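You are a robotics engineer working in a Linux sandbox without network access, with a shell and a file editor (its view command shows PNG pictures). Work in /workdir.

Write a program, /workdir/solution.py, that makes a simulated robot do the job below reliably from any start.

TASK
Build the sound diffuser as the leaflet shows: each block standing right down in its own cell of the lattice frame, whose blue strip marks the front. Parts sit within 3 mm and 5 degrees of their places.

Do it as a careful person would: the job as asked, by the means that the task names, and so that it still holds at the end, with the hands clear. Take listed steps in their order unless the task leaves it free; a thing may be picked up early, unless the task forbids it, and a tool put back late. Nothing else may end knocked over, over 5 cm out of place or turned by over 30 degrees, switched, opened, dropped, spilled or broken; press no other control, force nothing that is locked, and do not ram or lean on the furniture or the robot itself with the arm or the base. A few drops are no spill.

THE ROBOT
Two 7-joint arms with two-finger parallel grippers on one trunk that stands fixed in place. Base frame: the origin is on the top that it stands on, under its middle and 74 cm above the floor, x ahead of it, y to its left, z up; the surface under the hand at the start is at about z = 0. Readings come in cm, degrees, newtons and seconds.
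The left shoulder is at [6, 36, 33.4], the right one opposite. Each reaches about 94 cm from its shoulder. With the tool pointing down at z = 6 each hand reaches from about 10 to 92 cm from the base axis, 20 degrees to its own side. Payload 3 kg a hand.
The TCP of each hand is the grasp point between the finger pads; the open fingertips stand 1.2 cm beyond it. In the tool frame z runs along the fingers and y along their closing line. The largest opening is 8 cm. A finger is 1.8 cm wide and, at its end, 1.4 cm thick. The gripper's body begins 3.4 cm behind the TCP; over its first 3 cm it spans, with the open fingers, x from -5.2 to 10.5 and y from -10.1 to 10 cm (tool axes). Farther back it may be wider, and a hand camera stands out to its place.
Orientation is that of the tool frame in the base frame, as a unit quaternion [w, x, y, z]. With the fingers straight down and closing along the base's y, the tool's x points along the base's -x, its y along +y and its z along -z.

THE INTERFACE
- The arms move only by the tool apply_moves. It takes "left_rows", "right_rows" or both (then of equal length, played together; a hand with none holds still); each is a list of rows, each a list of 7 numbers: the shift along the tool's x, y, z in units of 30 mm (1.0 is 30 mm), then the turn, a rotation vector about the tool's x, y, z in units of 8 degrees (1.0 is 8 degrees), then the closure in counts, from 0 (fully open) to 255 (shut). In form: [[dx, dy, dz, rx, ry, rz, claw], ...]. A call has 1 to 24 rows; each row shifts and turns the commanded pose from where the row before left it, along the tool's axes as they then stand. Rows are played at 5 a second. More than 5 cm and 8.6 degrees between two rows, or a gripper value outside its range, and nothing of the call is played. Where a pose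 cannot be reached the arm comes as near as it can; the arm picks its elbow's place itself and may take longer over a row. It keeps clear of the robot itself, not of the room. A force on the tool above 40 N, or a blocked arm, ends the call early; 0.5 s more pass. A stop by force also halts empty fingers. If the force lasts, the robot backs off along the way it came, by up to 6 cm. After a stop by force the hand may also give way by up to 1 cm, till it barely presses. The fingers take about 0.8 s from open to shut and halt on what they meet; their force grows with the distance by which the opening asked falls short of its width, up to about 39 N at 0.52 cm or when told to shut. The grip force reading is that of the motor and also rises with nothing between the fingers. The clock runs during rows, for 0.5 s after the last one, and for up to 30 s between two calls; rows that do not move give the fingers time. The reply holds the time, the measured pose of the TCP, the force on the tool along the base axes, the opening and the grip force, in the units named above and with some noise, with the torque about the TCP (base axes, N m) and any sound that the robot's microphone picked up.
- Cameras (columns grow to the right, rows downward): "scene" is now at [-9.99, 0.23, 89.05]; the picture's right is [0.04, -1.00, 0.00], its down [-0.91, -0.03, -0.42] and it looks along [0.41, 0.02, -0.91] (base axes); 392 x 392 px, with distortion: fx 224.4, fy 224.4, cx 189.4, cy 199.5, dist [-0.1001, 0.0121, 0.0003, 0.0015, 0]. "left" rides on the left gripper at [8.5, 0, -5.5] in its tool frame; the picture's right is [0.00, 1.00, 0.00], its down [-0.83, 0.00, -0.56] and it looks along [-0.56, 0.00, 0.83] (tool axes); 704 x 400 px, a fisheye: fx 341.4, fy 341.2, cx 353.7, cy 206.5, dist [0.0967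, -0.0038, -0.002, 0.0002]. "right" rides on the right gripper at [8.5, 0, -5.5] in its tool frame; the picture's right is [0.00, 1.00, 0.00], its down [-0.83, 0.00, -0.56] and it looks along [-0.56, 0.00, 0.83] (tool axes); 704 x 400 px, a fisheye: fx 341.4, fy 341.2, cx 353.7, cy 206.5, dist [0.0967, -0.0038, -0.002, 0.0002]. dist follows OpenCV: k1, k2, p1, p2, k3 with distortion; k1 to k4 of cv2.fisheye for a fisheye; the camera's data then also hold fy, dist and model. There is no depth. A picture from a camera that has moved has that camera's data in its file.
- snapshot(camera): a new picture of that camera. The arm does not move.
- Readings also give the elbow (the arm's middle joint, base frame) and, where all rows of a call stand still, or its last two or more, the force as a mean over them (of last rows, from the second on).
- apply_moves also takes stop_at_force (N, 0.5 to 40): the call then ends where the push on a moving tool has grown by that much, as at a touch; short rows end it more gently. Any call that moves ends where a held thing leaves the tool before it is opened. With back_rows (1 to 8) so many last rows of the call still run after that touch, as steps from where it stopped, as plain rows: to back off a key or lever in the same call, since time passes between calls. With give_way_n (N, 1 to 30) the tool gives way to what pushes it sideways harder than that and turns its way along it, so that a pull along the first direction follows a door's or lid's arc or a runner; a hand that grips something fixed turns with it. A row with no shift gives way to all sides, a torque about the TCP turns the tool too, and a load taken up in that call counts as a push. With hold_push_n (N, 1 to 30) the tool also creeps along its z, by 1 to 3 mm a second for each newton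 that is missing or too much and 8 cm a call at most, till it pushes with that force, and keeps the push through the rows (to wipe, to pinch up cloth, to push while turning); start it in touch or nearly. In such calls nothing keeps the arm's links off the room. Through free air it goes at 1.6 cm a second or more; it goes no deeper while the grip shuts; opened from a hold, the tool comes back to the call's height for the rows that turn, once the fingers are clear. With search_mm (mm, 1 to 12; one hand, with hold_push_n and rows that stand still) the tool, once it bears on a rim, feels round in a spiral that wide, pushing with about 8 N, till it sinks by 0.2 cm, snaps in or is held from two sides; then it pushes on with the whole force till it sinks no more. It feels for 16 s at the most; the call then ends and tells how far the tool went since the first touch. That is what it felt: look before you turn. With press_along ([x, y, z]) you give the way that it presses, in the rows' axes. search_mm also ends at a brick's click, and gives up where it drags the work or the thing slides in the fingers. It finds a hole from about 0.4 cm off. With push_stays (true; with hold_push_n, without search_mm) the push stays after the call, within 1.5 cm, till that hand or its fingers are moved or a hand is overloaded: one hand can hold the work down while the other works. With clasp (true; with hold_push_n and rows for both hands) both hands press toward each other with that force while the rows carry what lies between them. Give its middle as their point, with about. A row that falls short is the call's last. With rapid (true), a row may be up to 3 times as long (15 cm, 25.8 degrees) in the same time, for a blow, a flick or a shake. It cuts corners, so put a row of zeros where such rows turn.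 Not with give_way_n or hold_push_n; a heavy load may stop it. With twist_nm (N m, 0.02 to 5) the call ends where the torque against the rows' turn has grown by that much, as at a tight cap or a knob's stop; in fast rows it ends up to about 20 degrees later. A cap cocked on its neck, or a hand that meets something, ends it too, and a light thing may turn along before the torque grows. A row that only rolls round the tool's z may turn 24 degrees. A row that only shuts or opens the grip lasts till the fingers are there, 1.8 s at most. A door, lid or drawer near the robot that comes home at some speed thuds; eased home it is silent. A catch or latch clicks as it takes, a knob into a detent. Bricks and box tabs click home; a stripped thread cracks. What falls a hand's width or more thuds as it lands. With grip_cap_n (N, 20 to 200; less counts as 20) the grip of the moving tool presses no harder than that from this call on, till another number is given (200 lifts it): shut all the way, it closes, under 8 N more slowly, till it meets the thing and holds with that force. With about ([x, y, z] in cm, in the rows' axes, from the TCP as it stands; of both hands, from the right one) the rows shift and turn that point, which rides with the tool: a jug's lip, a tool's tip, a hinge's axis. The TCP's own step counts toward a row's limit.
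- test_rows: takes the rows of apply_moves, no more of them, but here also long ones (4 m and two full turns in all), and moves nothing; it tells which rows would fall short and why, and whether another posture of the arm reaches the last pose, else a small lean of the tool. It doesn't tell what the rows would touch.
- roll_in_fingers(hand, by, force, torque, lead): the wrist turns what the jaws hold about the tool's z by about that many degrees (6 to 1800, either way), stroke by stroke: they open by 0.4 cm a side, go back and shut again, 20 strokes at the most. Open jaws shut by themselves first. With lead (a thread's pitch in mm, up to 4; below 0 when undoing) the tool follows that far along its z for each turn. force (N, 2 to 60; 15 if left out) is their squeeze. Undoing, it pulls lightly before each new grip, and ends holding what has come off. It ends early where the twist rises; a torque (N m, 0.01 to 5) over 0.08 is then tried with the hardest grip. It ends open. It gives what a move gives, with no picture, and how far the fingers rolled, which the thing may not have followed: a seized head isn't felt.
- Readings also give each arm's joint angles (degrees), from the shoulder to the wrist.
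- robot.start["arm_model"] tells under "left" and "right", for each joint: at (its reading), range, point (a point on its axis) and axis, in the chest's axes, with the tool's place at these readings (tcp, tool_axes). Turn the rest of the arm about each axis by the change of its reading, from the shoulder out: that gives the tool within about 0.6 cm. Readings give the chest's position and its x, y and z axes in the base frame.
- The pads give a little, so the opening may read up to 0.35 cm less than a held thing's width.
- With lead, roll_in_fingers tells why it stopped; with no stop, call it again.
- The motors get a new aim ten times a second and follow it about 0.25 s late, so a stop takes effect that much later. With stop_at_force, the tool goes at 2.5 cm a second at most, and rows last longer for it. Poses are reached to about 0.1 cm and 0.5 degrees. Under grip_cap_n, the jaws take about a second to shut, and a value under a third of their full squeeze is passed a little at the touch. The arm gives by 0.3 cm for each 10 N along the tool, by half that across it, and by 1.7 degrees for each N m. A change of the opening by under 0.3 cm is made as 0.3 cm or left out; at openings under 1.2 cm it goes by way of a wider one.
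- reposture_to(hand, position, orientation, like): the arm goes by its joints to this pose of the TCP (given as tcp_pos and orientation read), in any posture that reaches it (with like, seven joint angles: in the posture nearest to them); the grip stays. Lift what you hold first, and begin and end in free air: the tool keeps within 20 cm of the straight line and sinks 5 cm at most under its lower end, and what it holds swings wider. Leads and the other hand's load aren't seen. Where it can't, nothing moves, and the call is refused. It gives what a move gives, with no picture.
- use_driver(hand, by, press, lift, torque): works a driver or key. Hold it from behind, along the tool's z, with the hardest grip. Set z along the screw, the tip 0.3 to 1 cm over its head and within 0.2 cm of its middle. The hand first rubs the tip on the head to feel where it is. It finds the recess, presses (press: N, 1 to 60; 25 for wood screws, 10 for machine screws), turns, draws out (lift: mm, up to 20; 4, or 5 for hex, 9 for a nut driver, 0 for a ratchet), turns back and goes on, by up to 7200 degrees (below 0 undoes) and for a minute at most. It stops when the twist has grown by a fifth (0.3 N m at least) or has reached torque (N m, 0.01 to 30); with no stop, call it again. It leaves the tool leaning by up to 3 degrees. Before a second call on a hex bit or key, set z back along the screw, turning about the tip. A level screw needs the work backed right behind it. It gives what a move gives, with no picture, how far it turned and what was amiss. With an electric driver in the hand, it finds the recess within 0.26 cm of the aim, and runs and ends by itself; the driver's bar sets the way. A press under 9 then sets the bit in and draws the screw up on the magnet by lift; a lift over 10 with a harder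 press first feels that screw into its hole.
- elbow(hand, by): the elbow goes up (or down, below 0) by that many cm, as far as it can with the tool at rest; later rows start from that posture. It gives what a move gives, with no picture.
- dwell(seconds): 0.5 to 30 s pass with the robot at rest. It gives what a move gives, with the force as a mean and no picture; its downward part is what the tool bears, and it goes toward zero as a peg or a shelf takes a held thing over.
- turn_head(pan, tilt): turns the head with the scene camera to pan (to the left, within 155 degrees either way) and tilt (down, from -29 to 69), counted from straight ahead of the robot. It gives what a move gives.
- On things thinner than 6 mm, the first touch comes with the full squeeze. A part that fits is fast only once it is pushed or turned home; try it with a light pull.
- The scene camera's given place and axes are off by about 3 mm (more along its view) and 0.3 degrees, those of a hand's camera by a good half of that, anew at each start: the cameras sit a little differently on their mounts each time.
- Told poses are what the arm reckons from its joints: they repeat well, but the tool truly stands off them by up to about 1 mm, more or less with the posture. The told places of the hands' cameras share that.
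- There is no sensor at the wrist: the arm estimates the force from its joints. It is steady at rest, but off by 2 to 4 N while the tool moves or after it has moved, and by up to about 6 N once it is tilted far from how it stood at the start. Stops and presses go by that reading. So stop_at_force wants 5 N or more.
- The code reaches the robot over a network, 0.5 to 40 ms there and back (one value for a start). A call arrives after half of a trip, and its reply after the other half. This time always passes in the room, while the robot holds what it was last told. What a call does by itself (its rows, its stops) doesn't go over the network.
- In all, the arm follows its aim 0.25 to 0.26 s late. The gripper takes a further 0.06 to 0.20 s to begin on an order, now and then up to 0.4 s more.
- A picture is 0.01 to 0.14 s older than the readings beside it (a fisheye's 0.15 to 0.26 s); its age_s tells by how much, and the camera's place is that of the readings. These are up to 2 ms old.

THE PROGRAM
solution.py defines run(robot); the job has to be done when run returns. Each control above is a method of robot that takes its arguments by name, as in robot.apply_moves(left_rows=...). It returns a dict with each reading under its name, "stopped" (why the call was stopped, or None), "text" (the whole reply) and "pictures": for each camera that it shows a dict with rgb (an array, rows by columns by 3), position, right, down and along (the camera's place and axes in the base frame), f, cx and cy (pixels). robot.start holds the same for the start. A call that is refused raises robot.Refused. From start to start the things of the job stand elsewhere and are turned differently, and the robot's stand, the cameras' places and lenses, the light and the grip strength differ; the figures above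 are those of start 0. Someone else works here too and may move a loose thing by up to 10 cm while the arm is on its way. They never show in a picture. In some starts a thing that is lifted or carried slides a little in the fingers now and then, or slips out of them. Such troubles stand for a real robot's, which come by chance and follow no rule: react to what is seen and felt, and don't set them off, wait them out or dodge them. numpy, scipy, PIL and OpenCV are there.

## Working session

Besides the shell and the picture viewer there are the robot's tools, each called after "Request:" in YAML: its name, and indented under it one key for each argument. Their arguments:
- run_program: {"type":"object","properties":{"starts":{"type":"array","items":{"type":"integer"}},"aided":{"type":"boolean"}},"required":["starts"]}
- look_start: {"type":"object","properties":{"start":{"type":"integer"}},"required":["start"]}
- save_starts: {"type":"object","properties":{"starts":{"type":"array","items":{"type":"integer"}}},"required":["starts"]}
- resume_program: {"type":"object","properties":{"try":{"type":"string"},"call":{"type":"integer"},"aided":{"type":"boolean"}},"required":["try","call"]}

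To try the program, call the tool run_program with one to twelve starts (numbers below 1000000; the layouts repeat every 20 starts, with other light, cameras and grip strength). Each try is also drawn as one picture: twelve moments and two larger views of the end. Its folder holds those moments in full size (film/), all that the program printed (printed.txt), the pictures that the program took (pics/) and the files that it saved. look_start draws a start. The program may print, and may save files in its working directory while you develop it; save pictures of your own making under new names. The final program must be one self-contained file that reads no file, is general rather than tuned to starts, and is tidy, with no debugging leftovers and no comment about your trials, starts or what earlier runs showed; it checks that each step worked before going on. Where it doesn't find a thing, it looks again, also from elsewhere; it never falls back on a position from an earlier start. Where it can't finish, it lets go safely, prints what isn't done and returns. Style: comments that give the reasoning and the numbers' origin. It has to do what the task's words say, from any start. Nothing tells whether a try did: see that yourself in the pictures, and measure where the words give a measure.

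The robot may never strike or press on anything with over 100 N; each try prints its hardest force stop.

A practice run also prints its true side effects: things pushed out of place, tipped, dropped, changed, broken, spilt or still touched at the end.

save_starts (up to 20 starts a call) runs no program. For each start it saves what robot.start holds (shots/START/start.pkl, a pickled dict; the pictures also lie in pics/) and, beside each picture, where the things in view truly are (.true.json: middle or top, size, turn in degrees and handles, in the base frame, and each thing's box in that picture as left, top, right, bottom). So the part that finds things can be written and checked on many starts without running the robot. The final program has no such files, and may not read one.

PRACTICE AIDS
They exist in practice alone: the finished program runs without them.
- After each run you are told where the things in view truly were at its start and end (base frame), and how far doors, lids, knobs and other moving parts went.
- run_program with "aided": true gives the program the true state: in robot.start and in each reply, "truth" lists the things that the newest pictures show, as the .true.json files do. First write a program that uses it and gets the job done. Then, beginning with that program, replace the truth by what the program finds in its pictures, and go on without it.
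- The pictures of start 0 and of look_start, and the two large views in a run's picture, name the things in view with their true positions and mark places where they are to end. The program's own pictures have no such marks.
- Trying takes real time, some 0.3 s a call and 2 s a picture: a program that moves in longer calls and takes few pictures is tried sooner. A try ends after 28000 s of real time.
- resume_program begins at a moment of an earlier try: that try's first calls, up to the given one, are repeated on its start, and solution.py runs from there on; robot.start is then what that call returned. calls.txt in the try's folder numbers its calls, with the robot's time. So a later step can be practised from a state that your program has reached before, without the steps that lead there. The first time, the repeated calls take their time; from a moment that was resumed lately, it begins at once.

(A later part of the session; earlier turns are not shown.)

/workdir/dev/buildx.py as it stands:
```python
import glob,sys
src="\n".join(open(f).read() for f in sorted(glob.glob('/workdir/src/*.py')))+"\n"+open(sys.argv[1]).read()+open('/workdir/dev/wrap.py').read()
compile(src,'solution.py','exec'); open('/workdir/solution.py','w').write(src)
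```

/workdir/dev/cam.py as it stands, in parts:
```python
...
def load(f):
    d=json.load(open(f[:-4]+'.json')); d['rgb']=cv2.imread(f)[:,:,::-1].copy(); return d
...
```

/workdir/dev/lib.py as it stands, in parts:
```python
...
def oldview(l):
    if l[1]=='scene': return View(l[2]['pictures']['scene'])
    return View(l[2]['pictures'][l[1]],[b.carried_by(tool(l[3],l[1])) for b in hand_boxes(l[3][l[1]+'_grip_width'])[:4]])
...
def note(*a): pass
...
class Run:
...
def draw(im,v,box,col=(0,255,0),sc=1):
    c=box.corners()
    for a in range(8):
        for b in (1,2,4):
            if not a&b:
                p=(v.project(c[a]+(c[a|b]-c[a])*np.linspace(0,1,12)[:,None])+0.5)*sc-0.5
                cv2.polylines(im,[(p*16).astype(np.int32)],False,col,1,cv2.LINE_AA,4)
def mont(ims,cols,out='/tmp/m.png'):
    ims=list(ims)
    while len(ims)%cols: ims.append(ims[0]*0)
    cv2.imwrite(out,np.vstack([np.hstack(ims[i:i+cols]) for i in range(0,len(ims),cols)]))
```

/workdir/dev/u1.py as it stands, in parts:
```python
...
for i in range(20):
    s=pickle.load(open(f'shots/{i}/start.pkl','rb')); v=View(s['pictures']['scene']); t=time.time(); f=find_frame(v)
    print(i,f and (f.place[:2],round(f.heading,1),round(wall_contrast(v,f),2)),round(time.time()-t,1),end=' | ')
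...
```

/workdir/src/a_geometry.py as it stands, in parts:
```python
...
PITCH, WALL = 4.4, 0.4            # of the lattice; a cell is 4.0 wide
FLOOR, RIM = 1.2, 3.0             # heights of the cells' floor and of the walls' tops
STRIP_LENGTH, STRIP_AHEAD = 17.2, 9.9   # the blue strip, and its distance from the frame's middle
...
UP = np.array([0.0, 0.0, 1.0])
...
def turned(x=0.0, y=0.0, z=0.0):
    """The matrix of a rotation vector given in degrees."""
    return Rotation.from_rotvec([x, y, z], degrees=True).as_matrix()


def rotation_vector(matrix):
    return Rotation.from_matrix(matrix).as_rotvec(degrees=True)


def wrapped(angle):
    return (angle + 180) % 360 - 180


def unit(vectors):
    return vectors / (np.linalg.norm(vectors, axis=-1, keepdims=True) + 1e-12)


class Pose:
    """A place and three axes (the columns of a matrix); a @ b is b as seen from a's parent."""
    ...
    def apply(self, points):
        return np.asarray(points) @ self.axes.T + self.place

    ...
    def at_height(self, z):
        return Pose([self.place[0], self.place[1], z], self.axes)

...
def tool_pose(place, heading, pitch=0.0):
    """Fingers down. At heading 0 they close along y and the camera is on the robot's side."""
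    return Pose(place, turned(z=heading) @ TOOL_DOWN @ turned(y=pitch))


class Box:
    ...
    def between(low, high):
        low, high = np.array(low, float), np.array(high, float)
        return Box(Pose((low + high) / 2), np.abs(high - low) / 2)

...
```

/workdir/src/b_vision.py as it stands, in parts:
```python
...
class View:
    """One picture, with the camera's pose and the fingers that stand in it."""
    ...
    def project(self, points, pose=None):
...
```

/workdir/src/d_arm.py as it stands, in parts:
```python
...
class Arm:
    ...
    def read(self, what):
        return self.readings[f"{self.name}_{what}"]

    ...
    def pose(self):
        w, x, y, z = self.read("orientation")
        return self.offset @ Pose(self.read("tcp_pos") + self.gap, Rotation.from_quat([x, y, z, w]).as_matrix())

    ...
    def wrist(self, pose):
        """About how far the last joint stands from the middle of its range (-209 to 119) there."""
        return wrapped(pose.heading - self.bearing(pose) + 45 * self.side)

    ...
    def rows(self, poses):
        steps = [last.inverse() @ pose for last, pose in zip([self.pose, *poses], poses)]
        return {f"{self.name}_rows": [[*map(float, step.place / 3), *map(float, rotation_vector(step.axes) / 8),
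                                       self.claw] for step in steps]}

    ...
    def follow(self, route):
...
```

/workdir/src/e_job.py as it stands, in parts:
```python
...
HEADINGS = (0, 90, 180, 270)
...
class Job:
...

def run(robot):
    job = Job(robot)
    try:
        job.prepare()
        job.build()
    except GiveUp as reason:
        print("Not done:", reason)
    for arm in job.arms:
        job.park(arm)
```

Request:
run_program:
  starts: [30]
  aided: true

```text
start 30: the program ran to its end; ended at 270 s after 311 calls; force stops 0; side effects: none; picture: runs/010_start30/film.png
truly, at the start (base frame, cm): white block middle [22.2, 28.6, 2.3], turned -106.0 degrees; white block middle [14.9, 16.6, 2.3], turned -73.0 degrees; white block middle [21.0, -13.9, 2.3], turned -89.0 degrees; white block middle [11.9, -17.2, 2.3], turned -106.0 degrees; orange block middle [29.7, 24.5, 3.5], turned -100.0 degrees; orange block middle [26.0, 18.4, 3.5], turned -83.0 degrees; orange block middle [28.7, -13.0, 3.5], turned -89.0 degrees; orange block middle [27.9, -19.3, 3.5], turned -80.0 degrees; teal block middle [36.3, 24.7, 4.8], turned -96.0 degrees; teal block middle [34.3, 18.1, 4.8], turned -92.0 degrees; teal block middle [34.9, -13.3, 4.8], turned -80.0 degrees; teal block middle [35.0, -23.2, 4.8], turned -89.0 degrees; black block middle [42.5, 27.9, 6.0], turned -72.0 degrees; black block middle [40.4, 18.7, 6.0], turned -76.0 degrees; black block middle [42.9, -12.9, 6.0], turned 32.0 degrees; black block middle [45.9, -22.2, 6.0], turned -116.0 degrees
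truly, at the end (base frame, cm): white block middle [22.2, 28.6, 2.3], turned -106.0 degrees; white block middle [14.9, 16.6, 2.3], turned -73.0 degrees; white block middle [36.6, 4.6, 3.8], turned 180.0 degrees; white block middle [11.9, -17.2, 2.3], turned -106.0 degrees; orange block middle [29.7, 24.5, 3.5], turned -100.0 degrees; orange block middle [26.0, 18.4, 3.5], turned -83.0 degrees; orange block middle [28.7, -13.0, 3.5], turned -89.0 degrees; orange block middle [27.9, -19.3, 3.5], turned -80.0 degrees; teal block middle [36.3, 24.7, 4.8], turned -96.0 degrees; teal block middle [34.3, 18.1, 4.8], turned -92.0 degrees; teal block middle [34.9, -13.3, 4.8], turned -80.0 degrees; teal block middle [35.0, -23.2, 4.8], turned -89.0 degrees; black block middle [42.5, 27.9, 6.0], turned -72.0 degrees; black block middle [40.4, 18.7, 6.0], turned -76.0 degrees; black block middle [42.9, -12.9, 6.0], turned 32.0 degrees; black block middle [45.9, -22.2, 6.0], turned -116.0 degrees
Not done: no block can be taken
cpu 48 robot 267 calls 311 troubles 4
```

```bash
cd /workdir && awk '$1>61' runs/010_start30/notes.txt | head -56 | cut -c1-200
```

```text
 62   88.9 test every row is in reach
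 62   88.9 choose right white [ 21.12 -13.97   2.27] -178 (0, 1) 90 2.01
 63  101.2 grip 8.00 8.01 0.10 [1.9, -0.1, 1.0] None
 64  106.3 move right [ 21.12 -13.97  24.53] -178 err [ 0.1  -0.63 -0.98] [ 0.22 -0.4  -0.11] [2.7, 2.9, 0.2] 8.01 None
 65  107.6 move right [ 21.12 -13.97  16.  ] -178 err [-0.56 -0.44 17.64] [-0.02  0.4  -0.  ] [2.7, 2.9, 1.5] 8.01 None
 65  107.6 TROUBLE the arm fell short
 66  108.9 move right [ 21.06 -14.01  30.  ] -178 err [0.02 0.03 0.34] [ 0.23 -0.11 -0.  ] [2.4, 1.3, 0.2] 8.01 None
 67  114.2 move right [ 38. -40.  38.] 0 err [0.22 0.19 1.04] [-0.24  0.06 -0.33] [3.0, 2.8, 1.0] 8.01 None
 68  117.8 move left [30.   20.62 38.06] -90 err [-0.95 -0.79  0.24] [ 0.25  0.   -0.19] [-0.6, 1.5, -0.8] 8.01 None
 69  118.7 move left [30.   20.62 34.42] -90 err [ 0.82 -0.09  0.09] [-0.32  0.15  0.26] [-1.1, 0.9, -0.3] 8.01 None
 72  121.8 move left [30.    2.62 34.42] -90 err [-0.3  -0.04  0.14] [ 0.09  0.16 -0.15] [-2.5, 2.4, -1.1] 8.01 None
 73  122.5 move left [30.    2.62 34.42] -90 err [-0.5  -0.24  0.14] [-0.08  0.18 -0.23] [-2.7, 2.5, -1.6] 8.01 None
 76  124.8 move left [29.94  2.6  30.  ] -90 err [ 0.67  0.51 -0.65] [ 0.33 -0.53  0.13] [-0.1, 1.3, 0.7] 8.01 None
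 77  128.4 move left [38. 40. 38.] 0 err [-0.22  0.2  -1.66] [-0.22  0.16  0.33] [-0.7, 3.0, -2.0] 8.01 None
 78  131.9 move right [ 30.   -20.62  38.1 ] 90 err [-1.13 -0.02  0.43] [-0.18 -0.19  0.4 ] [0.9, 0.3, 0.1] 8.01 None
 79  132.9 move right [ 30.   -20.62  34.42] 90 err [ 0.03 -0.03 -0.26] [ 0.23  0.24 -0.27] [2.0, 1.9, 1.4] 8.01 None
 82  136.0 move right [30.   -2.62 34.44] 90 err [-0.83  0.21 -0.95] [-0.26 -0.15  0.23] [1.7, -0.8, 0.6] 8.01 None
 83  136.7 move right [30.   -2.62 34.42] 90 err [-0.03 -0.09  0.41] [-0.18 -0.22  0.25] [1.6, -0.3, 0.3] 8.01 None
 85  138.0 loose [('t', [34.5, 18.1], [0.86, 0.83]), ('t', [35.1, -13.3], [0.99, 0.81]), ('t', [35.2, -23.3], [0.9, 0.8]), ('t', [36.5, 24.7], [0.93, 0.71]), ('o', [26.2, 18.3], [1.0, 0.82]), ('o', [2
 86  138.0 test every row is in reach
 86  138.0 choose right white [ 21.1  -13.96   2.25] -179 (0, 1) 90 1.99
 87  147.7 grip 8.00 8.01 0.00 [1.4, -0.5, 0.1] None
 88  151.3 move right [ 21.1  -13.96  34.42] -179 err [-0.32  0.09 -0.48] [ 0.45 -0.17 -0.18] [0.2, 3.3, -0.8] 8.01 None
 89  155.4 move right [ 21.1  -13.96  16.  ] -179 err [-0.71 -1.06  0.72] [-0.25  0.28 -0.18] [3.2, 0.6, 1.7] 8.01 None
 91  156.7 sight [-0.74 -0.67 -0.56] [-0.01 -0.09 -1.06] 0.81 0.49
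 92  157.9 grip 5.20 5.21 0.20 [3.0, 0.5, 1.7] None
 93  159.1 move right [ 21.03 -14.02   6.64] -180 err [-0.35 -0.48 -0.06] [ 0.22 -0.08  0.2 ] [1.2, 1.6, 0.6] 5.21 None
 95  160.3 sight [-0.4  -0.01  0.65] [ 0.01 -0.09  0.63] 0.91 0.13
 96  161.2 move right [ 20.98 -14.03   6.21] -179 err [ 0.6   0.8  -0.26] [-0.36  0.    0.03] [0.8, 0.3, 1.7] 5.21 None
 97  162.6 move right [ 20.98 -14.03   3.91] -179 err [-0.32 -0.31  0.14] [ 0.21  0.01 -0.08] [2.9, -0.1, 2.1] 5.21 None
 98  164.1 grip 0 3.71 39.60 [3.0, -0.1, 1.9] None
 99  165.0 move right [ 20.95 -14.06   8.5 ] -179 err [-0.25  0.21 -0.2 ] [-0.   -0.    0.11] [1.0, -0.5, -0.3] 3.71 None
100  167.3 move right [20.95  4.64  8.5 ] -179 err [ 0.79  0.11 -0.15] [-0.   -0.    0.11] [2.8, 0.3, -0.9] 3.71 None
101  170.3 move right [36.73  4.64  8.5 ] 90 err [-0.09 -1.04  0.19] [-0.1  -0.19 -0.18] [2.0, 0.7, 0.1] 3.71 None
102  171.1 move right [36.73  4.64  8.5 ] 90 err [ 0.21 -0.14  0.59] [-0.18  0.22 -0.18] [2.9, 0.8, 0.5] 3.71 None
104  172.3 measure held [0.03 0.01 1.61] chg [-0.02  0.37 -0.64] [ 0.25 -0.71 -0.21] 0.92 0.01 frame [ 0.19 -0.62 -0.1 ] [0.   0.   0.06]
105  173.2 move right [36.76  4.64  8.51] 90 err [0.06 0.02 0.1 ] [ 0.18 -0.12  0.06] [2.8, 1.1, -0.9] 3.71 None
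105  173.2 trim [-0.14 -0.14 -0.  ]
106  174.3 move right [36.77  4.64  7.25] 90 err [-0.21 -0.   -0.3 ] [ 0.08  0.08 -0.  ] [2.0, 1.7, 1.3] 3.71 None
108  175.5 measure held [0.05 0.01 1.62] chg [ 0.21 -0.07  0.1 ] [-0.11 -0.47 -0.02] 0.88 0.02 frame [ 0.13 -0.35 -0.01] [0.   0.   0.04]
108  175.5 trim [ 0.21 -0.39 -0.  ]
109  177.9 move right [36.73  4.69  3.77] 90 err [ 0.28  0.3  16.36] [0. 0. 0.] [1.6, 0.6, 2.7] 3.71 stopped in row 9 (right hand): the force on the tool changed by as much as was asked; the commanded
109  177.9 foot [36.75  4.68  1.53] [0.18 0.38 3.34]
110  178.9 grip 4.80 4.83 0.20 [1.8, 0.2, 1.5] None
111  179.9 move right [36.76  4.72  9.89] 90 err [-0.16 -0.39  0.  ] [ 0.16 -0.   -0.  ] [1.7, 0.8, 1.4] 4.83 None
113  181.1 placed [0.05 0.19 2.02] 0.42 0.79
114  181.1 test right hand would fall short: row 3, 4, 5, 6, 7 (row 3: joint 4, 7 at its end (1 is at the shoulder); short by 6.1 cm and 29.0 degrees; another posture of the arm reaches the last pose)
115  181.1 test right hand would fall short: row 3, 4, 5, 6, 8 (row 3: joint 4, 7 at its end (1 is at the shoulder); short by 6.1 cm and 29.0 degrees; another posture of the arm reaches the last pose)
116  183.1 move right [36.72  4.65 30.  ] 90 err [ 0.3  -0.05  1.14] [ 0.08 -0.08 -0.08] [3.5, 1.8, -1.5] 4.83 None
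117  186.4 move right [ 38. -40.  38.] 0 err [-1.38 -0.06  0.54] [-0.24 -0.06 -0.1 ] [2.9, 0.7, -0.8] 4.83 None
118  186.4 test left hand would fall short: row 2, 3, 4, 5, 6 (row 2: the arm would meet the robot's body; short by 0.5 cm and 2.0 degrees; another posture of the arm reaches the last pose)
119  186.4 test left hand would fall short: row 2, 3, 4, 5, 6 (row 2: the arm would meet the robot's body; short by 0.5 cm and 2.0 degrees; another posture of the arm reaches the last pose)
120  186.4 test left hand would fall short: row 2, 3, 4, 5, 6 (row 2: the arm would meet the robot's body; short by 0.5 cm and 2.0 degrees; another posture of the arm reaches the last pose)
121  186.4 test right hand would fall short: row 3, 4, 5, 6, 7, 8 (row 3: joint 2, 4 at its end (1 is at the shoulder); short by 5.4 cm and 36.0 degrees; another posture of the arm reaches the last po
122  186.4 test right hand would fall short: row 3, 4, 5, 6, 7 (row 3: joint 2, 4 at its end (1 is at the shoulder); short by 5.4 cm and 36.0 degrees; another posture of the arm reaches the last pose)
123  186.4 test left hand would fall short: row 2, 3, 4, 5, 6 (row 2: the arm would meet the robot's body; short by 0.5 cm and 2.0 degrees; another posture of the arm reaches the last pose)
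```

```bash
cd /workdir && grep " test " runs/010_start30/notes.txt | cut -c17- | sed 's/row [0-9, ]*(row [0-9]*://; s/short by.*degrees//' | sort | uniq -c | sort -rn | cut -c1-200; python3 - <<'E'
exec(open('/workdir/dev/lib.py').read())
r=Run('010_start30')
for i in (64,65,89,97,109): print(i,r.calls[i-1][2]['right_joint angles'],r.calls[i-1][2]['right_elbow'])
print(r.calls[64][2]['text'][:900]); print(r.calls[108][2]['stopped'])
m=r.start['arm_model']
for h in m: print(h,m[h])
for i in range(20):
    T=json.load(open(glob.glob(f'shots/{i}/pics/*scene.true.json')[0])); T=T['things'] if isinstance(T,dict) else T
    print(i,' '.join('%s(%.0f,%.0f)'%(t['name'][0],*t['centre'][:2]) for t in T if np.hypot(t['centre'][0]-6,abs(t['centre'][1])-36)<26 or np.hypot(*t['centre'][:2])<20))
E
```

```text
     42 right hand would fall short:  the arm would meet the other arm; ; another posture of the arm reaches the last pose)
     42 left hand would fall short:  the arm would meet the robot's body; ; another posture of the arm reaches the last pose)
     21 left hand would fall short:  the arm would meet the other arm; ; another posture of the arm reaches the last pose)
     21 left hand would fall short:  joint 2, 4 at its end (1 is at the shoulder); ; another posture of the arm reaches the last pose)
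     16 right hand would fall short:  joint 2, 4 at its end (1 is at the shoulder); ; another posture of the arm reaches the last pose)
     12 right hand would fall short:  the arm would meet the robot's body; ; another posture of the arm reaches the last pose)
      2 right hand would fall short:  joint 4, 7 at its end (1 is at the shoulder); ; another posture of the arm reaches the last pose)
      2 every row is in reach
64 [78.3, -52.7, -26.9, 172.9, -25.2, 58.8, -107.3] [5.49, -57.0, 58.4]
65 [102.3, -59.1, -63.3, 173.8, -59.9, 62.0, -86.3] [18.61, -58.99, 52.79]
89 [1.1, -73.2, 76.0, 172.7, 73.8, 75.3, -172.6] [-23.8, -28.61, 44.49]
97 [-13.0, -66.2, 108.7, 168.3, 103.5, 62.8, -181.5] [-21.39, -21.6, 43.7]
109 [-61.3, -51.3, 118.5, 128.3, 68.7, 47.1, -80.7] [-0.71, -8.71, 50.11]
time_s: 107.6
left_tcp_pos: [37.9, 40.11, 37.97]
left_orientation: [0.001, 0.002, 1.0, 0.002]
left_ft_force: [0.7, 0.8, -0.7]
left_torque: [-0.12, 0.05, 0.05]
left_grip_width: 8.01
left_gripper_force: 0.0
left_joint angles: [-35.1, -47.5, 22.6, 150.0, 16.8, 75.7, -23.8]
left_elbow: [-7.0, 23.03, 60.39]
right_tcp_pos: [20.97, -13.9, 17.73]
right_orientation: [0.0, 1.0, 0.018, -0.003]
right_ft_force: [2.7, 2.9, 1.5]
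right_torque: [-0.31, 0.39, -0.08]
right_grip_width: 8.01
right_gripper_force: 0.0
right_joint angles: [102.3, -59.1, -63.3, 173.8, -59.9, 62.0, -86.3]
right_elbow: [18.61, -58.99, 52.79]
right hand out of reach, approached as far as the arm can: row 3 (row 3: the arm would meet the robot's body; short by 1.8 cm and 0.0 degrees)
right joints allow a turn about the tool's z of: [200.0, 0.0]
chest position: [0.01, -0.0, 33.4]
chest axes: [[1.0, 0.0002, 0.0], [-0.0002, 1.0, 0.0], 
stopped in row 9 (right hand): the force on the tool changed by as much as was asked; the commanded pose now lies on the row's line, as far along as the tool got
left {'at': [2.83, 2.08, 2.45, 128.87, -0.12, 49.02, 5.36], 'range': [[-164.0, 164.0], [-99.0, 99.0], [-164.0, 164.0], [6.0, 174.0], [-164.0, 164.0], [-33.0, 179.0], [-209.0, 119.0]], 'point': [[6.0, 36.0, 0.0], [6.0, 36.0, 0.0], [7.14, 35.94, 31.58], [15.35, 35.18, 31.28], [49.62, 31.99, 12.35], [49.62, 31.99, 12.35], [58.38, 31.17, 1.65]], 'axis': [[0.0, 0.0, -1.0], [0.0493, 0.9988, 0.0], [-0.0362, 0.0018, -0.9993], [0.092, 0.9958, -0.0016], [-0.752, 0.0705, 0.6554], [0.0933, 0.9956, 0.0], [-0.0006, 0.0001, 1.0]], 'slides': [False, False, False, False, False, False, False], 'tcp': [58.39, 31.17, -8.35], 'tool_axes': [[-1.0, -0.0002, -0.0006], [-0.0002, 1.0, -0.0001], [0.0006, -0.0001, -1.0]]}
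right {'at': [64.4, -23.2, -36.52, 139.48, -15.6, 60.48, 37.97], 'range': [[-164.0, 164.0], [-99.0, 99.0], [-164.0, 164.0], [6.0, 174.0], [-164.0, 164.0], [-33.0, 179.0], [-209.0, 119.0]], 'point': [[6.0, -36.0, 0.0], [6.0, -36.0, 0.0], [0.62, -47.23, 29.05], [7.68, -43.85, 31.66], [38.46, -22.62, 19.64], [38.46, -22.62, 19.64], [45.39, -17.2, 8.94]], 'axis': [[0.0, 0.0, 1.0], [-0.9019, 0.432, 0.0], [-0.1702, -0.3553, 0.9191], [-0.4884, 0.8405, 0.2345], [0.6855, 0.5358, -0.4929], [-0.6157, 0.788, 0.0005], [-0.0004, 0.0002, -1.0]], 'slides': [False, False, False, False, False, False, False], 'tcp': [45.38, -17.19, -1.06], 'tool_axes': [[-1.0, -0.0005, 0.0004], [-0.0005, 1.0, 0.0002], [-0.0004, 0.0002, -1.0]]}
0 w(2,19) w(12,19) w(13,-13) w(15,-22) o(22,25) o(22,18) o(22,-20)
1 w(25,24) w(18,13) w(21,-19) w(22,-27)
2 w(20,22) w(16,9) w(19,-24)
3 w(13,16) w(19,6) w(12,-8) w(20,-18)
4 w(21,26) w(20,19) w(26,-20)
5 w(25,23) w(15,-6) w(25,-28)
6 w(18,3) w(19,-25) w(24,-32) o(31,-30)
7 w(18,4) w(14,-13) w(14,-22)
8 w(24,22) w(17,5) w(13,-10) w(19,-27)
9 w(17,23) w(15,15) w(14,2)
10 w(22,29) w(15,17) w(12,-17)
11 w(18,17) w(15,9) w(19,-17) w(23,-26)
12 w(14,11) w(24,-18) w(20,-27)
13 w(18,24) w(16,11) w(18,-4)
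14 w(14,15) w(17,8) w(17,-18) w(18,-25)
15 w(16,-9) w(18,-22)
16 w(19,25) w(13,6) w(8,-5) w(21,-19) o(26,25) o(27,-24)
17 w(24,26) w(17,6) w(17,-11)
18 w(16,4) w(13,-12) w(22,-25)
19 w(14,17) w(14,10) w(14,-12) w(27,-25) o(28,28) o(14,-20)
```

```bash
cd /workdir && ls runs/010_start30/film; sed -i 's/^FLOOR, RIM = 1.2, 3.0 /FLOOR, RIM = 1.5, 3.0 /' src/a_geometry.py
```

```text
00_0s.png
01_20s.png
02_37s.png
03_53s.png
04_71s.png
05_87s.png
06_114s.png
07_136s.png
08_164s.png
09_193s.png
10_235s.png
11_270s.png
```

View /workdir/runs/010_start30/film.png

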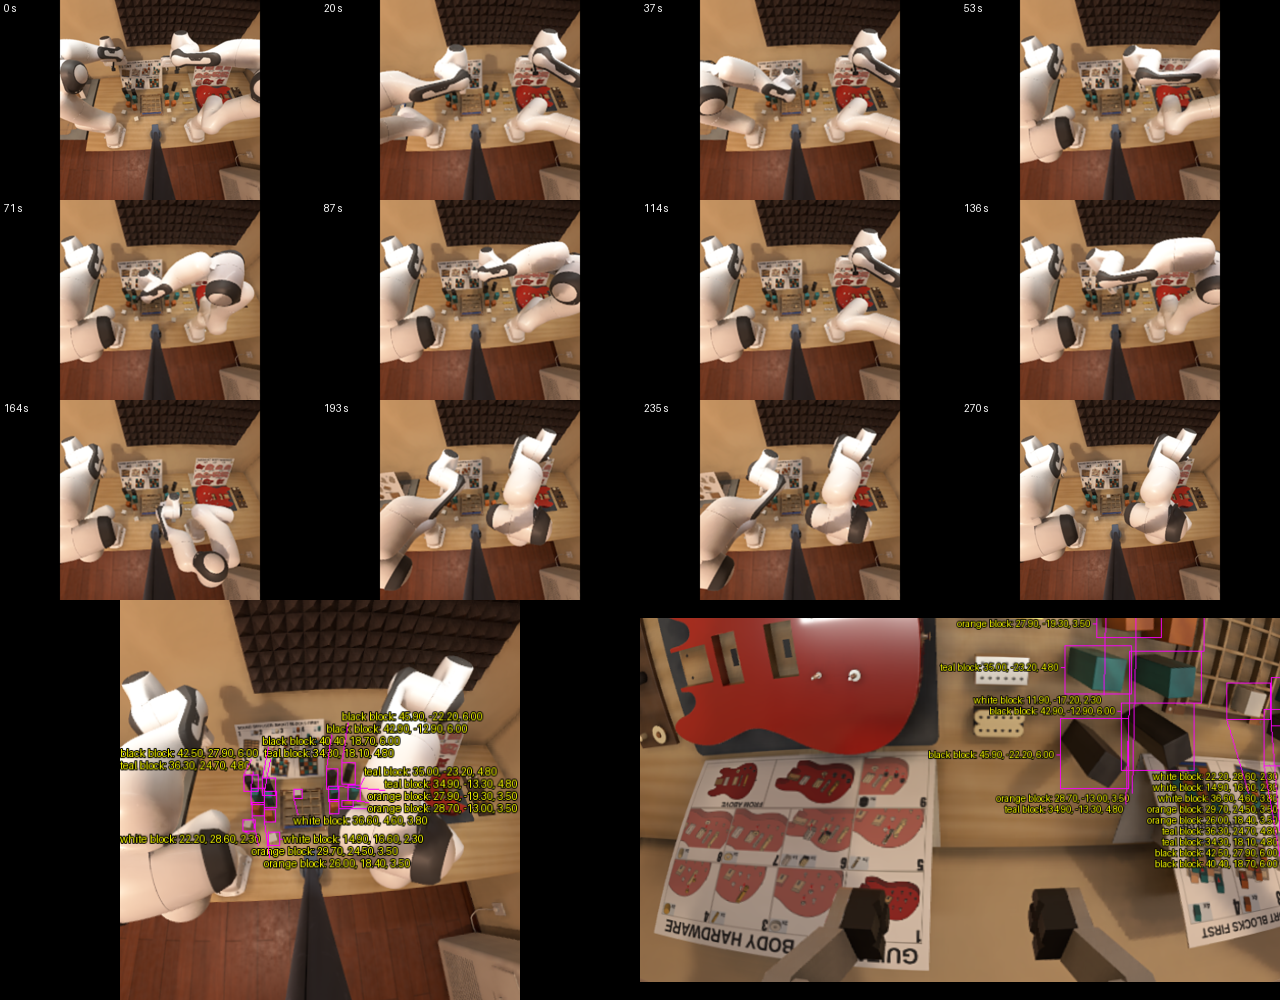

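```bash
cd /workdir && python3 - <<'E'
exec(open('/workdir/dev/lib.py').read())
ims=[]
for i in (0,1,2,3,5,7,9,12,14,16,17,19):
    s=pickle.load(open(f'shots/{i}/start.pkl','rb')); v=View(s['pictures']['scene']); im=np.ascontiguousarray(np.array(s['pictures']['scene']['rgb'],np.uint8)[...,::-1])
    for x in (0,25,50,75):
        for y in (-75,-50,0,50,75):
            p=v.project(np.array([x,y,0.])); cv2.circle(im,tuple(int(a) for a in p),2,(0,255,0),-1)
    draw(im,v,Box.between([-2,-2,0],[2,2,70]),(0,255,255))
    cv2.putText(im,str(i),(3,14),0,0.5,(0,255,255),1); ims.append(im)
mont(ims,4)
E
```

```text
(no output)
```

View /tmp/m.png

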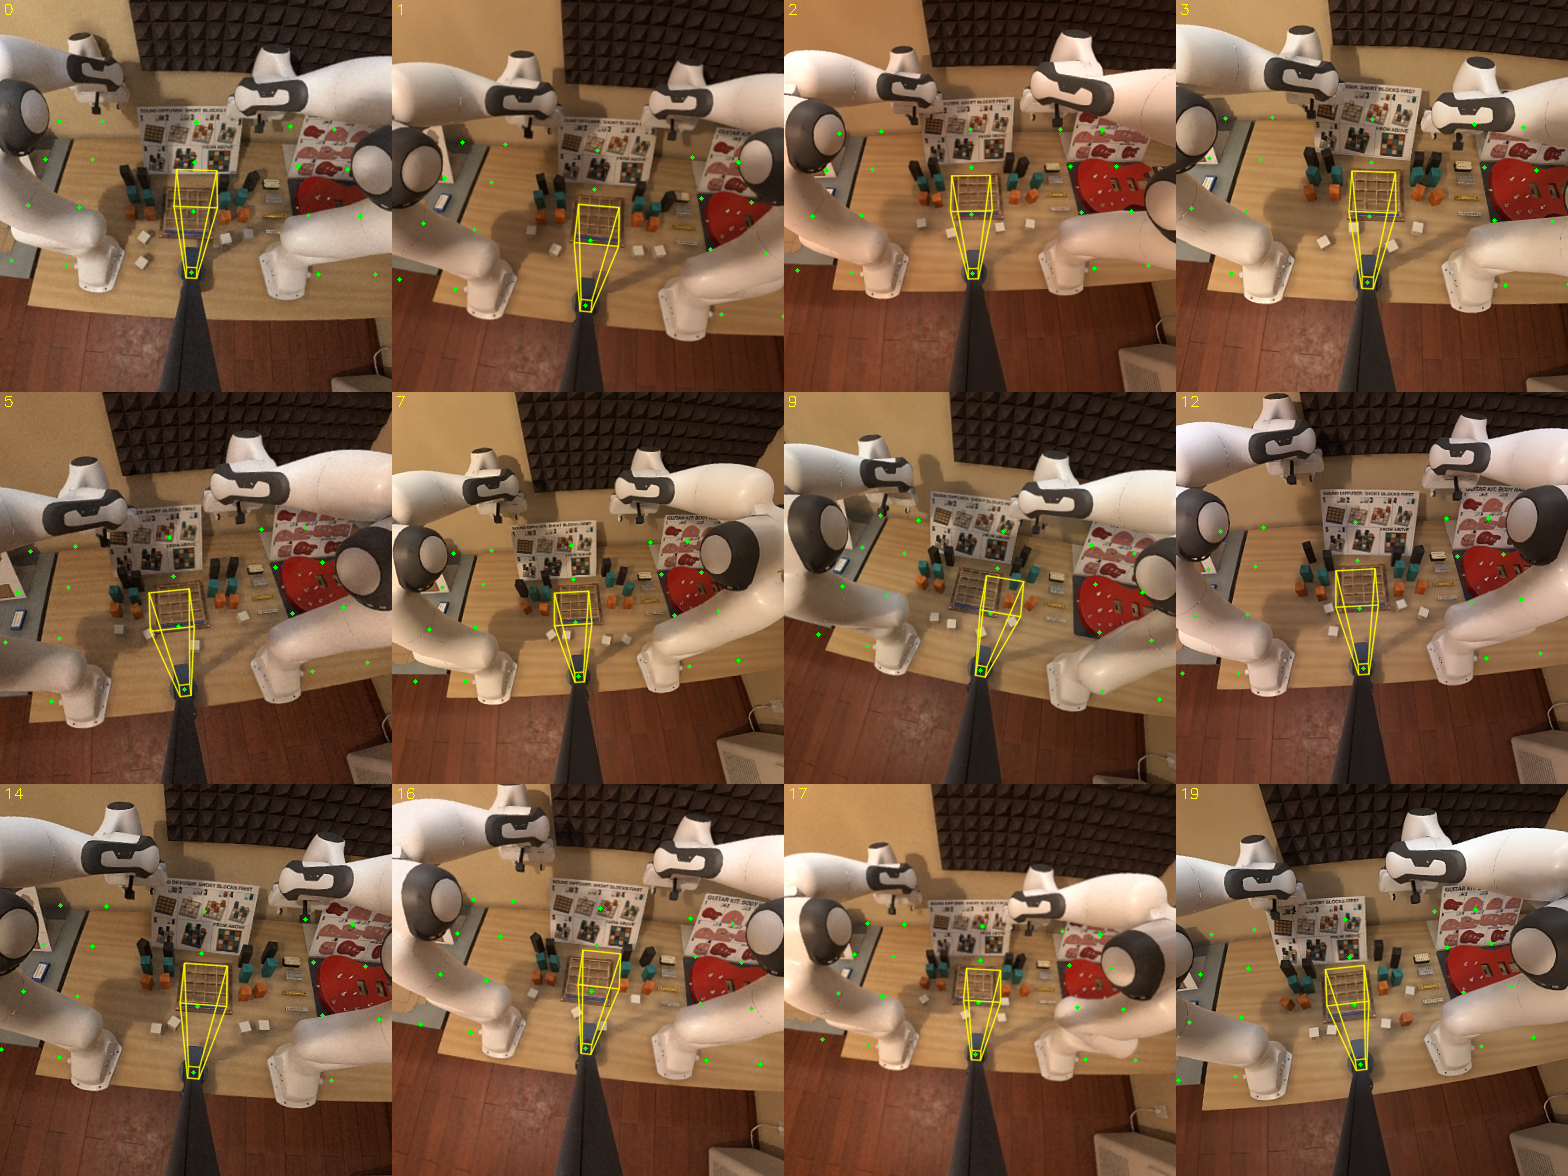

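```bash
cd /workdir && cat > dev/kin.py <<'E'
exec(open('/workdir/dev/lib.py').read())
from scipy.optimize import least_squares
M=pickle.load(open('/workdir/shots/0/start.pkl','rb'))['arm_model']
def fk(h,q):
    m=M[h]; T=Pose([0,0,33.4]); pts=[]
    for a,p,at,qq in zip(m['axis'],m['point'],m['at'],q):
        pts.append(T.apply(p)); R=turned(*(unit(np.array(a))*(qq-at))); T=T@Pose(p-R@p,R)
    return T@Pose(m['tcp'],np.array(m['tool_axes']).T),np.array(pts)
def swivel(h,pts):
    u=unit(pts[5]-pts[0]); e=pts[3]-pts[0]; up=unit(UP-u*u[2]); return np.degrees(np.arctan2(e@np.cross(up,u),e@up))*(1 if h=='left' else -1)
def ik(h,P,sw,q0=None):
    s=1 if h=='left' else -1; b=np.degrees(np.arctan2(P.place[1]-36*s,P.place[0]-6))
    q0=q0 if q0 is not None else [-s*b,-10,0,130,0,50,s*(wrapped(P.heading-b+45*s)-45*s)]
    def f(q):
        T,p=fk(h,q); return [*(T.place-P.place),*rotation_vector(T.axes@P.axes.T),swivel(h,p)-sw]
    r=least_squares(f,q0); return r.x,r.cost
if __name__=='__main__':
  for h,s in (('left',1),('right',-1)):
    for pl,hd in (([42,0,34],-90),([44,68,40],0),([36,-6,34],-90)):
        for sw in (0,25,45,-25):
            P=tool_pose([pl[0],pl[1]*s,pl[2]],hd*s); q,c=ik(h,P,sw); print(h,pl,sw,q.round(),round(c,3),fk(h,q)[1][3].round())
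E
python3 dev/kin.py
```

```text
left [42, 0, 34] 0 [ 45.  -7.   0. 125.   0.  62. -45.] 0.0 [ 9. 33. 66.]
left [42, 0, 34] 25 [122. -24. -71. 124. -24.  66. -27.] 0.0 [18. 40. 63.]
left [42, 0, 34] 45 [133. -41. -75. 123. -41.  75. -14.] 0.0 [25. 45. 59.]
left [42, 0, 34] -25 [-32. -24.  71. 124.  24.  66. -63.] 0.0 [ 2. 24. 63.]
left [44, 68, 40] 0 [-40. -11.   0. 121.   0.  70. -40.] 0.0 [ 7. 37. 66.]
left [44, 68, 40] 25 [ 27. -24. -59. 120. -22.  74. -23.] 0.0 [ 1. 46. 64.]
left [44, 68, 40] 45 [ 43. -40. -67. 119. -37.  82. -11.] 0.0 [-2. 54. 60.]
left [44, 68, 40] -25 [-108.  -24.   59.  120.   22.   74.  -57.] 0.0 [16. 29. 64.]
left [36, -6, 34] 0 [ 54.  -6.   0. 124.   0.  62. -36.] 0.0 [ 9. 32. 66.]
left [36, -6, 34] 25 [134. -23. -73. 123. -24.  66. -17.] 0.0 [19. 38. 63.]
left [36, -6, 34] 45 [144. -41. -76. 121. -41.  75.  -5.] 0.0 [26. 41. 59.]
left [36, -6, 34] -25 [-25. -23.  73. 123.  24.  66. -54.] 0.0 [ 0. 24. 63.]
right [42, 0, 34] 0 [ 45.  -7.  -0. 125.  -0.  62. -45.] 0.0 [  9. -33.  66.]
right [42, 0, 34] 25 [122. -24. -71. 124. -24.  66. -27.] 0.0 [ 18. -40.  63.]
right [42, 0, 34] 45 [133. -41. -75. 123. -41.  75. -14.] 0.0 [ 25. -45.  59.]
right [42, 0, 34] -25 [-32. -24.  71. 124.  24.  66. -63.] 0.0 [  2. -24.  63.]
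right [44, 68, 40] 0 [-40. -11.  -0. 121.  -0.  70. -40.] 0.0 [  8. -37.  66.]
right [44, 68, 40] 25 [ 28. -24. -59. 120. -22.  74. -23.] 0.0 [  1. -46.  64.]
right [44, 68, 40] 45 [ 43. -40. -67. 119. -37.  82. -11.] 0.0 [ -2. -54.  60.]
right [44, 68, 40] -25 [-108.  -24.   59.  120.   22.   74.  -57.] 0.0 [ 16. -29.  64.]
right [36, -6, 34] 0 [ 55.  -6.  -0. 124.  -0.  62. -36.] 0.0 [  9. -32.  66.]
right [36, -6, 34] 25 [134. -23. -73. 123. -25.  66. -17.] 0.0 [ 19. -38.  63.]
right [36, -6, 34] 45 [144. -41. -76. 121. -41.  75.  -5.] 0.0 [ 26. -41.  59.]
right [36, -6, 34] -25 [-25. -23.  73. 123.  24.  66. -54.] 0.0 [  0. -24.  63.]
```

```bash
cd /workdir && python3 - <<'E'
import json,glob
B=[]
for i in range(20):
    T=json.load(open(glob.glob(f'shots/{i}/pics/*scene.true.json')[0])); T=T['things'] if isinstance(T,dict) else T
    for t in T:
        x,y,z=t['centre']
        if ((x-6)**2+(abs(y)-36)**2)**.5<31 or t['name'][0]=='w': B.append((i,t['name'][0],x,y,t['size'][2],t['yaw']))
print(len(B))
open('dev/exp2.py','w').write("BL=%r\n"%B+'''
def run(robot):
    job=Job(robot); out={}
    def rep(arm,pose,like):
        x,y,z,w=Rotation.from_matrix(pose.axes).as_quat()
        arm.readings=robot.reposture_to(hand=arm.name,position=[float(a) for a in pose.place],orientation=[float(a) for a in (w,x,y,z)],like=like)
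        note('rep',arm.name,arm.read('joint angles'),arm.read('elbow'),arm.pose.place)
    for arm in job.arms:
        arm.follow([arm.pose.at_height(36)])
    for arm in job.arms: rep(arm,tool_pose([44,68*arm.side,40],0),[-40,-11,0,121,0,70,-40])
    for arm in job.arms:
        for k,like in enumerate(([45,-7,0,125,0,62,-45],[122,-24,-71,124,-24,66,-27])):
            rep(arm,tool_pose([42,0,34],-90*arm.side),like)
            for b in BL:
                i,c,x,y,L,yaw=b
                if k and y*arm.side>0: continue
                if np.hypot(x-6,y-36*arm.side)<25: continue
                for h in HEADINGS:
                    p=tool_pose([x,y,L-0.6],yaw+h)
                    if abs(arm.wrist(p))>150: continue
                    g=tool_pose([30,0,6],-90*arm.side)
                    poses=[pose for a,e in zip([arm.pose,p.at_height(24),p,p.at_height(15),g.at_height(15)],[p.at_height(24),p,p.at_height(15),g.at_height(15),g]) for pose in arm.between(a,e,15,50)]
                    out[b,arm.name,k,h]=(round(arm.wrist(p)),robot._r.test_rows(**arm.rows(poses))['text'])
        rep(arm,tool_pose([44,68*arm.side,40],0),[-40,-11,0,121,0,70,-40])
    _pk.dump(out,open('reach.pkl','wb'))
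''')
E
python3 dev/buildx.py dev/exp2.py
```

```text
136
```

Request:
run_program:
  starts: [30]
  aided: true

```text
start 30: the program ran to its end; ended at 83 s after 1208 calls; force stops 0; side effects: none; picture: runs/011_start30/film.png
truly, at the start (base frame, cm): white block middle [22.2, 28.6, 2.3], turned -106.0 degrees; white block middle [14.9, 16.6, 2.3], turned -73.0 degrees; white block middle [21.0, -13.9, 2.3], turned -89.0 degrees; white block middle [11.9, -17.2, 2.3], turned -106.0 degrees; orange block middle [29.7, 24.5, 3.5], turned -100.0 degrees; orange block middle [26.0, 18.4, 3.5], turned -83.0 degrees; orange block middle [28.7, -13.0, 3.5], turned -89.0 degrees; orange block middle [27.9, -19.3, 3.5], turned -80.0 degrees; teal block middle [36.3, 24.7, 4.8], turned -96.0 degrees; teal block middle [34.3, 18.1, 4.8], turned -92.0 degrees; teal block middle [34.9, -13.3, 4.8], turned -80.0 degrees; teal block middle [35.0, -23.2, 4.8], turned -89.0 degrees; black block middle [42.5, 27.9, 6.0], turned -72.0 degrees; black block middle [40.4, 18.7, 6.0], turned -76.0 degrees; black block middle [42.9, -12.9, 6.0], turned 32.0 degrees; black block middle [45.9, -22.2, 6.0], turned -116.0 degrees
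truly, at the end (base frame, cm): white block middle [22.2, 28.6, 2.3], turned -106.0 degrees; white block middle [14.9, 16.6, 2.3], turned -73.0 degrees; white block middle [21.0, -13.9, 2.3], turned -89.0 degrees; white block middle [11.9, -17.2, 2.3], turned -106.0 degrees; orange block middle [29.7, 24.5, 3.5], turned -100.0 degrees; orange block middle [26.0, 18.4, 3.5], turned -83.0 degrees; orange block middle [28.7, -13.0, 3.5], turned -89.0 degrees; orange block middle [27.9, -19.3, 3.5], turned -80.0 degrees; teal block middle [36.3, 24.7, 4.8], turned -96.0 degrees; teal block middle [34.3, 18.1, 4.8], turned -92.0 degrees; teal block middle [34.9, -13.3, 4.8], turned -80.0 degrees; teal block middle [35.0, -23.2, 4.8], turned -89.0 degrees; black block middle [42.5, 27.9, 6.0], turned -72.0 degrees; black block middle [40.4, 18.7, 6.0], turned -76.0 degrees; black block middle [42.9, -12.9, 6.0], turned 32.0 degrees; black block middle [45.9, -22.2, 6.0], turned -116.0 degrees
cpu 9 robot 83 calls 10 troubles 0
```

```bash
cd /workdir; grep "rep\|REF" runs/011_start30/notes.txt; python3 - <<'E'
import pickle,collections,numpy as np
o=pickle.load(open('runs/011_start30/reach.pkl','rb')); print(len(o))
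D=collections.defaultdict(lambda:collections.defaultdict(str))
def code(t): return '+' if 'every' in t else 'b' if 'body' in t else 'a' if 'other arm' in t else 'j' if 'joint' in t else '?'
for (b,arm,k,h),(w,t) in sorted(o.items(),key=lambda kv:kv[1][0]*(1 if kv[0][1]=='left' else -1)):
    own=(b[3]>0)==(arm=='left'); D[b]['own' if own else 'x%d'%k]+=code(t)
n=0
for b,d in sorted(D.items(),key=lambda kv:kv[0][2]):
    if all(v.count('+')==len(v) for kk,v in d.items() if kk!='own') and b[2]>19: n+=1; continue
    print('%2d %s(%4.1f,%5.1f) d%2.0f own %-4s x0 %-4s x1 %-4s'%(b[0],b[1],b[2],b[3],np.hypot(b[2]-6,abs(b[3])-36),d['own'],d['x0'],d['x1']))
print(n)
print(sorted((round(np.hypot(b[2]-6,abs(b[3])-36)),d['own']) for b,d in D.items() if d['own'] and b[2]>19))
E
```

```text
  3    4.5 rep left [-40.7, -11.2, 0.5, 121.1, 0.2, 70.0, -40.2] [7.49, 37.21, 66.01] [43.99 68.02 40.  ]
  4    8.1 rep right [-38.8, -11.2, -1.3, 121.1, -0.2, 69.9, -40.0] [7.41, -37.4, 65.99] [ 44.   -68.04  40.  ]
  5   11.3 rep left [42.9, -6.8, 2.0, 125.2, 0.3, 61.7, -45.2] [9.1, 32.69, 65.82] [41.99  0.   33.99]
  6   29.7 rep left [121.8, -23.6, -70.4, 124.5, -24.6, 65.8, -26.2] [17.9, 40.49, 63.5] [41.98  0.02 33.97]
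  7   44.7 rep left [-39.8, -11.2, -0.3, 121.2, 0.2, 70.0, -40.1] [7.39, 37.31, 66.0] [43.98 68.02 39.95]
  8   48.0 rep right [41.7, -6.8, 3.2, 125.3, 0.5, 61.6, -45.2] [8.99, -32.69, 65.8] [41.99  0.02 33.94]
  9   67.2 rep right [121.8, -23.5, -70.4, 124.4, -24.3, 65.9, -26.6] [17.9, -40.41, 63.5] [41.99  0.   34.02]
 10   83.0 rep right [-38.4, -11.2, -1.5, 121.2, -0.4, 69.9, -39.6] [7.39, -37.4, 66.01] [ 44.02 -68.03  39.97]
1198
 0 w( 2.2, 18.7) d18 own      x0 aa+  x1 aa+ 
16 w( 8.2, -5.3) d31 own ++++ x0 bbbb x1 bbbb
10 w(11.9,-17.2) d20 own      x0 a+a  x1 a+a 
 0 w(12.1, 18.9) d18 own      x0 aaa  x1 aaa 
 3 w(12.3, -8.2) d29 own bbj  x0 +++  x1 +++ 
 0 w(12.6,-13.0) d24 own      x0 ++++ x1 ++++
 3 w(12.7, 16.1) d21 own      x0 a+a  x1 a+a 
16 w(12.8,  5.5) d31 own +++  x0 +++  x1 +++ 
18 w(13.0,-11.5) d25 own jjj  x0 +++  x1 +++ 
 8 w(13.2,-10.4) d27 own jb+  x0 +++  x1 +++ 
19 w(13.7, 16.9) d21 own      x0 aa+a x1 aa+a
19 w(13.8,-11.9) d25 own bjjj x0 +++  x1 +++ 
19 w(13.8,  9.8) d27 own +++  x0 ++++ x1 ++++
12 w(13.9, 10.6) d27 own +++  x0 ++++ x1 ++++
 7 w(13.9,-22.4) d16 own      x0 aaa  x1 aaa 
14 w(14.1, 14.6) d23 own      x0 aa+a x1 aa+a
 9 w(14.1,  2.2) d35 own +++  x0 +++  x1 +++ 
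 7 w(14.2,-13.4) d24 own      x0 ++a  x1 ++a 
19 o(14.5,-20.3) d18 own      x0 aaaa x1 aaaa
 0 w(14.8,-21.9) d17 own      x0 aaaa x1 aaaa
10 w(14.9, 16.6) d21 own      x0 a+a  x1 a+a 
 5 w(15.4, -6.1) d31 own ++++ x0 +++  x1 +++ 
11 w(15.4,  8.9) d29 own j+++ x0 +++  x1 +++ 
 9 w(15.4, 15.0) d23 own      x0 a+a  x1 a+a 
15 w(15.6, -8.9) d29 own +++  x0 ++++ x1 ++++
13 w(15.7, 11.4) d26 own bb++ x0 +++  x1 +++ 
 2 w(16.0,  9.1) d29 own j+++ x0 +++  x1 +++ 
18 w(16.1,  4.5) d33 own +++  x0 +++  x1 +++ 
17 w(16.7,-11.0) d27 own +++  x0 ++++ x1 ++++
17 w(17.0,  5.8) d32 own ++++ x0 +++  x1 +++ 
 9 w(17.0, 22.9) d17 own      x0 aaa  x1 aaa 
 8 w(17.1,  4.8) d33 own ++++ x0 +++  x1 +++ 
14 w(17.1,  8.3) d30 own +++  x0 +++  x1 +++ 
14 w(17.2,-17.8) d21 own      x0 aa++ x1 aa++
13 w(17.6, -4.3) d34 own ++++ x0 +++  x1 +++ 
13 w(17.7, 24.2) d17 own      x0 aaa  x1 aaa 
 7 w(17.8,  4.3) d34 own +++  x0 ++++ x1 ++++
15 w(18.0,-21.8) d19 own      x0 aaa  x1 aaa 
 2 w(18.1,-11.1) d28 own +++  x0 ++++ x1 ++++
15 w(18.2,  9.8) d29 own +++  x0 +++  x1 +++ 
14 w(18.3,-24.8) d17 own      x0 aaaa x1 aaaa
 1 w(18.3, 13.4) d26 own bbb  x0 ++++ x1 ++++
 6 w(18.4,  3.1) d35 own +++  x0 ++++ x1 ++++
 7 w(18.4, 11.1) d28 own j+++ x0 +++  x1 +++ 
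 4 w(18.5, -8.8) d30 own +++  x0 ++++ x1 ++++
11 w(18.5, 16.7) d23 own      x0 a+a  x1 a+a 
 3 w(18.6,  5.6) d33 own +++  x0 +++  x1 +++ 
16 w(18.8, 25.4) d17 own      x0 aaaa x1 aaaa
 6 w(19.1,-25.1) d17 own      x0 aaa  x1 aaa 
 2 w(19.2,-23.9) d18 own      x0 aaa  x1 aaa 
 8 w(19.4,-27.0) d16 own      x0 aaa  x1 aaa 
 3 w(19.6,-17.8) d23 own      x0 a+a  x1 a+a 
12 w(19.7,-26.7) d17 own      x0 aaa  x1 aaa 
 4 w(20.3, 19.4) d22 own      x0 a+a  x1 a++ 
 2 w(20.4, 21.7) d20 own      x0 a+a  x1 a+a 
 1 w(20.9,-18.7) d23 own      x0 a+++ x1 a+++
 4 w(21.3, 26.2) d18 own      x0 aaa  x1 aaa 
18 w(21.5,-24.9) d19 own      x0 aaa  x1 aaa 
 1 w(21.6,-27.1) d18 own      x0 aaaa x1 aaaa
 0 o(22.0, 25.2) d19 own      x0 aaa  x1 aaa 
10 w(22.2, 28.6) d18 own      x0 aaaa x1 aaaa
11 w(23.2,-26.4) d20 own      x0 +aa  x1 +aa 
 8 w(23.5, 21.9) d22 own      x0 a+aa x1 a+aa
17 w(23.5, 26.5) d20 own      x0 a+a  x1 a+a 
 6 w(23.8,-32.5) d18 own      x0 aaa  x1 aaa 
 5 w(24.9,-27.5) d21 own      x0 a+aa x1 a+aa
 5 w(25.1, 23.1) d23 own      x0 a+a+ x1 a+a+
 1 w(25.1, 24.3) d22 own      x0 +a+  x1 +a+ 
19 o(27.5, 28.2) d23 own      x0 +++a x1 +++a
67
[(25, 'jjj'), (26, 'bb+'), (26, 'bbb'), (26, 'bbb'), (26, 'bbb+'), (26, 'j++'), (27, '+++'), (27, '+++'), (27, '+++'), (27, '+++'), (27, '+++'), (27, '+++'), (27, '+++'), (27, 'bb++'), (27, 'bb++'), (28, '+++'), (28, '+++'), (28, '+++'), (28, '+++'), (28, '+++'), (28, '+++'), (28, '++++'), (28, 'b+++'), (28, 'b+++'), (28, 'b+++'), (28, 'b+++'), (28, 'j++'), (28, 'j++'), (28, 'j++'), (28, 'j++'), (28, 'j++'), (29, '+++'), (29, '+++'), (29, 'j++'), (29, 'j++'), (29, 'j++'), (29, 'j++'), (29, 'j+++'), (29, 'j+++'), (29, 'j+++'), (30, '+++'), (30, '+++'), (30, '+++'), (30, '+++'), (30, '+++'), (30, '+++'), (30, '+++'), (30, '+++'), (30, '+++'),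 (30, '++++'), (30, '++++'), (30, '++++'), (31, '+++'), (31, '+++'), (31, '+++'), (31, '+++'), (31, '+++'), (31, '+++'), (31, '+++'), (32, '+++')]
```

```bash
cd /workdir && python3 - <<'E'
s=open('dev/exp2.py').read()
s=s.replace("[-40,-11,0,121,0,70,-40]","[43,-40,-67,119,-37,82,-11]")
s=s.replace("enumerate(([45,-7,0,125,0,62,-45],[122,-24,-71,124,-24,66,-27]))","enumerate(([45,-7,0,125,0,62,-45],)*3)")
s=s.replace("if k and y*arm.side>0: continue","if y*arm.side>0 or np.hypot(x-6,abs(y)-36)>23.5: continue").replace("yaw+h)","yaw+h,(0,12,-12)[k])")
open('dev/exp2.py','w').write(s)
E
python3 dev/buildx.py dev/exp2.py
```

```text
(no output)
```

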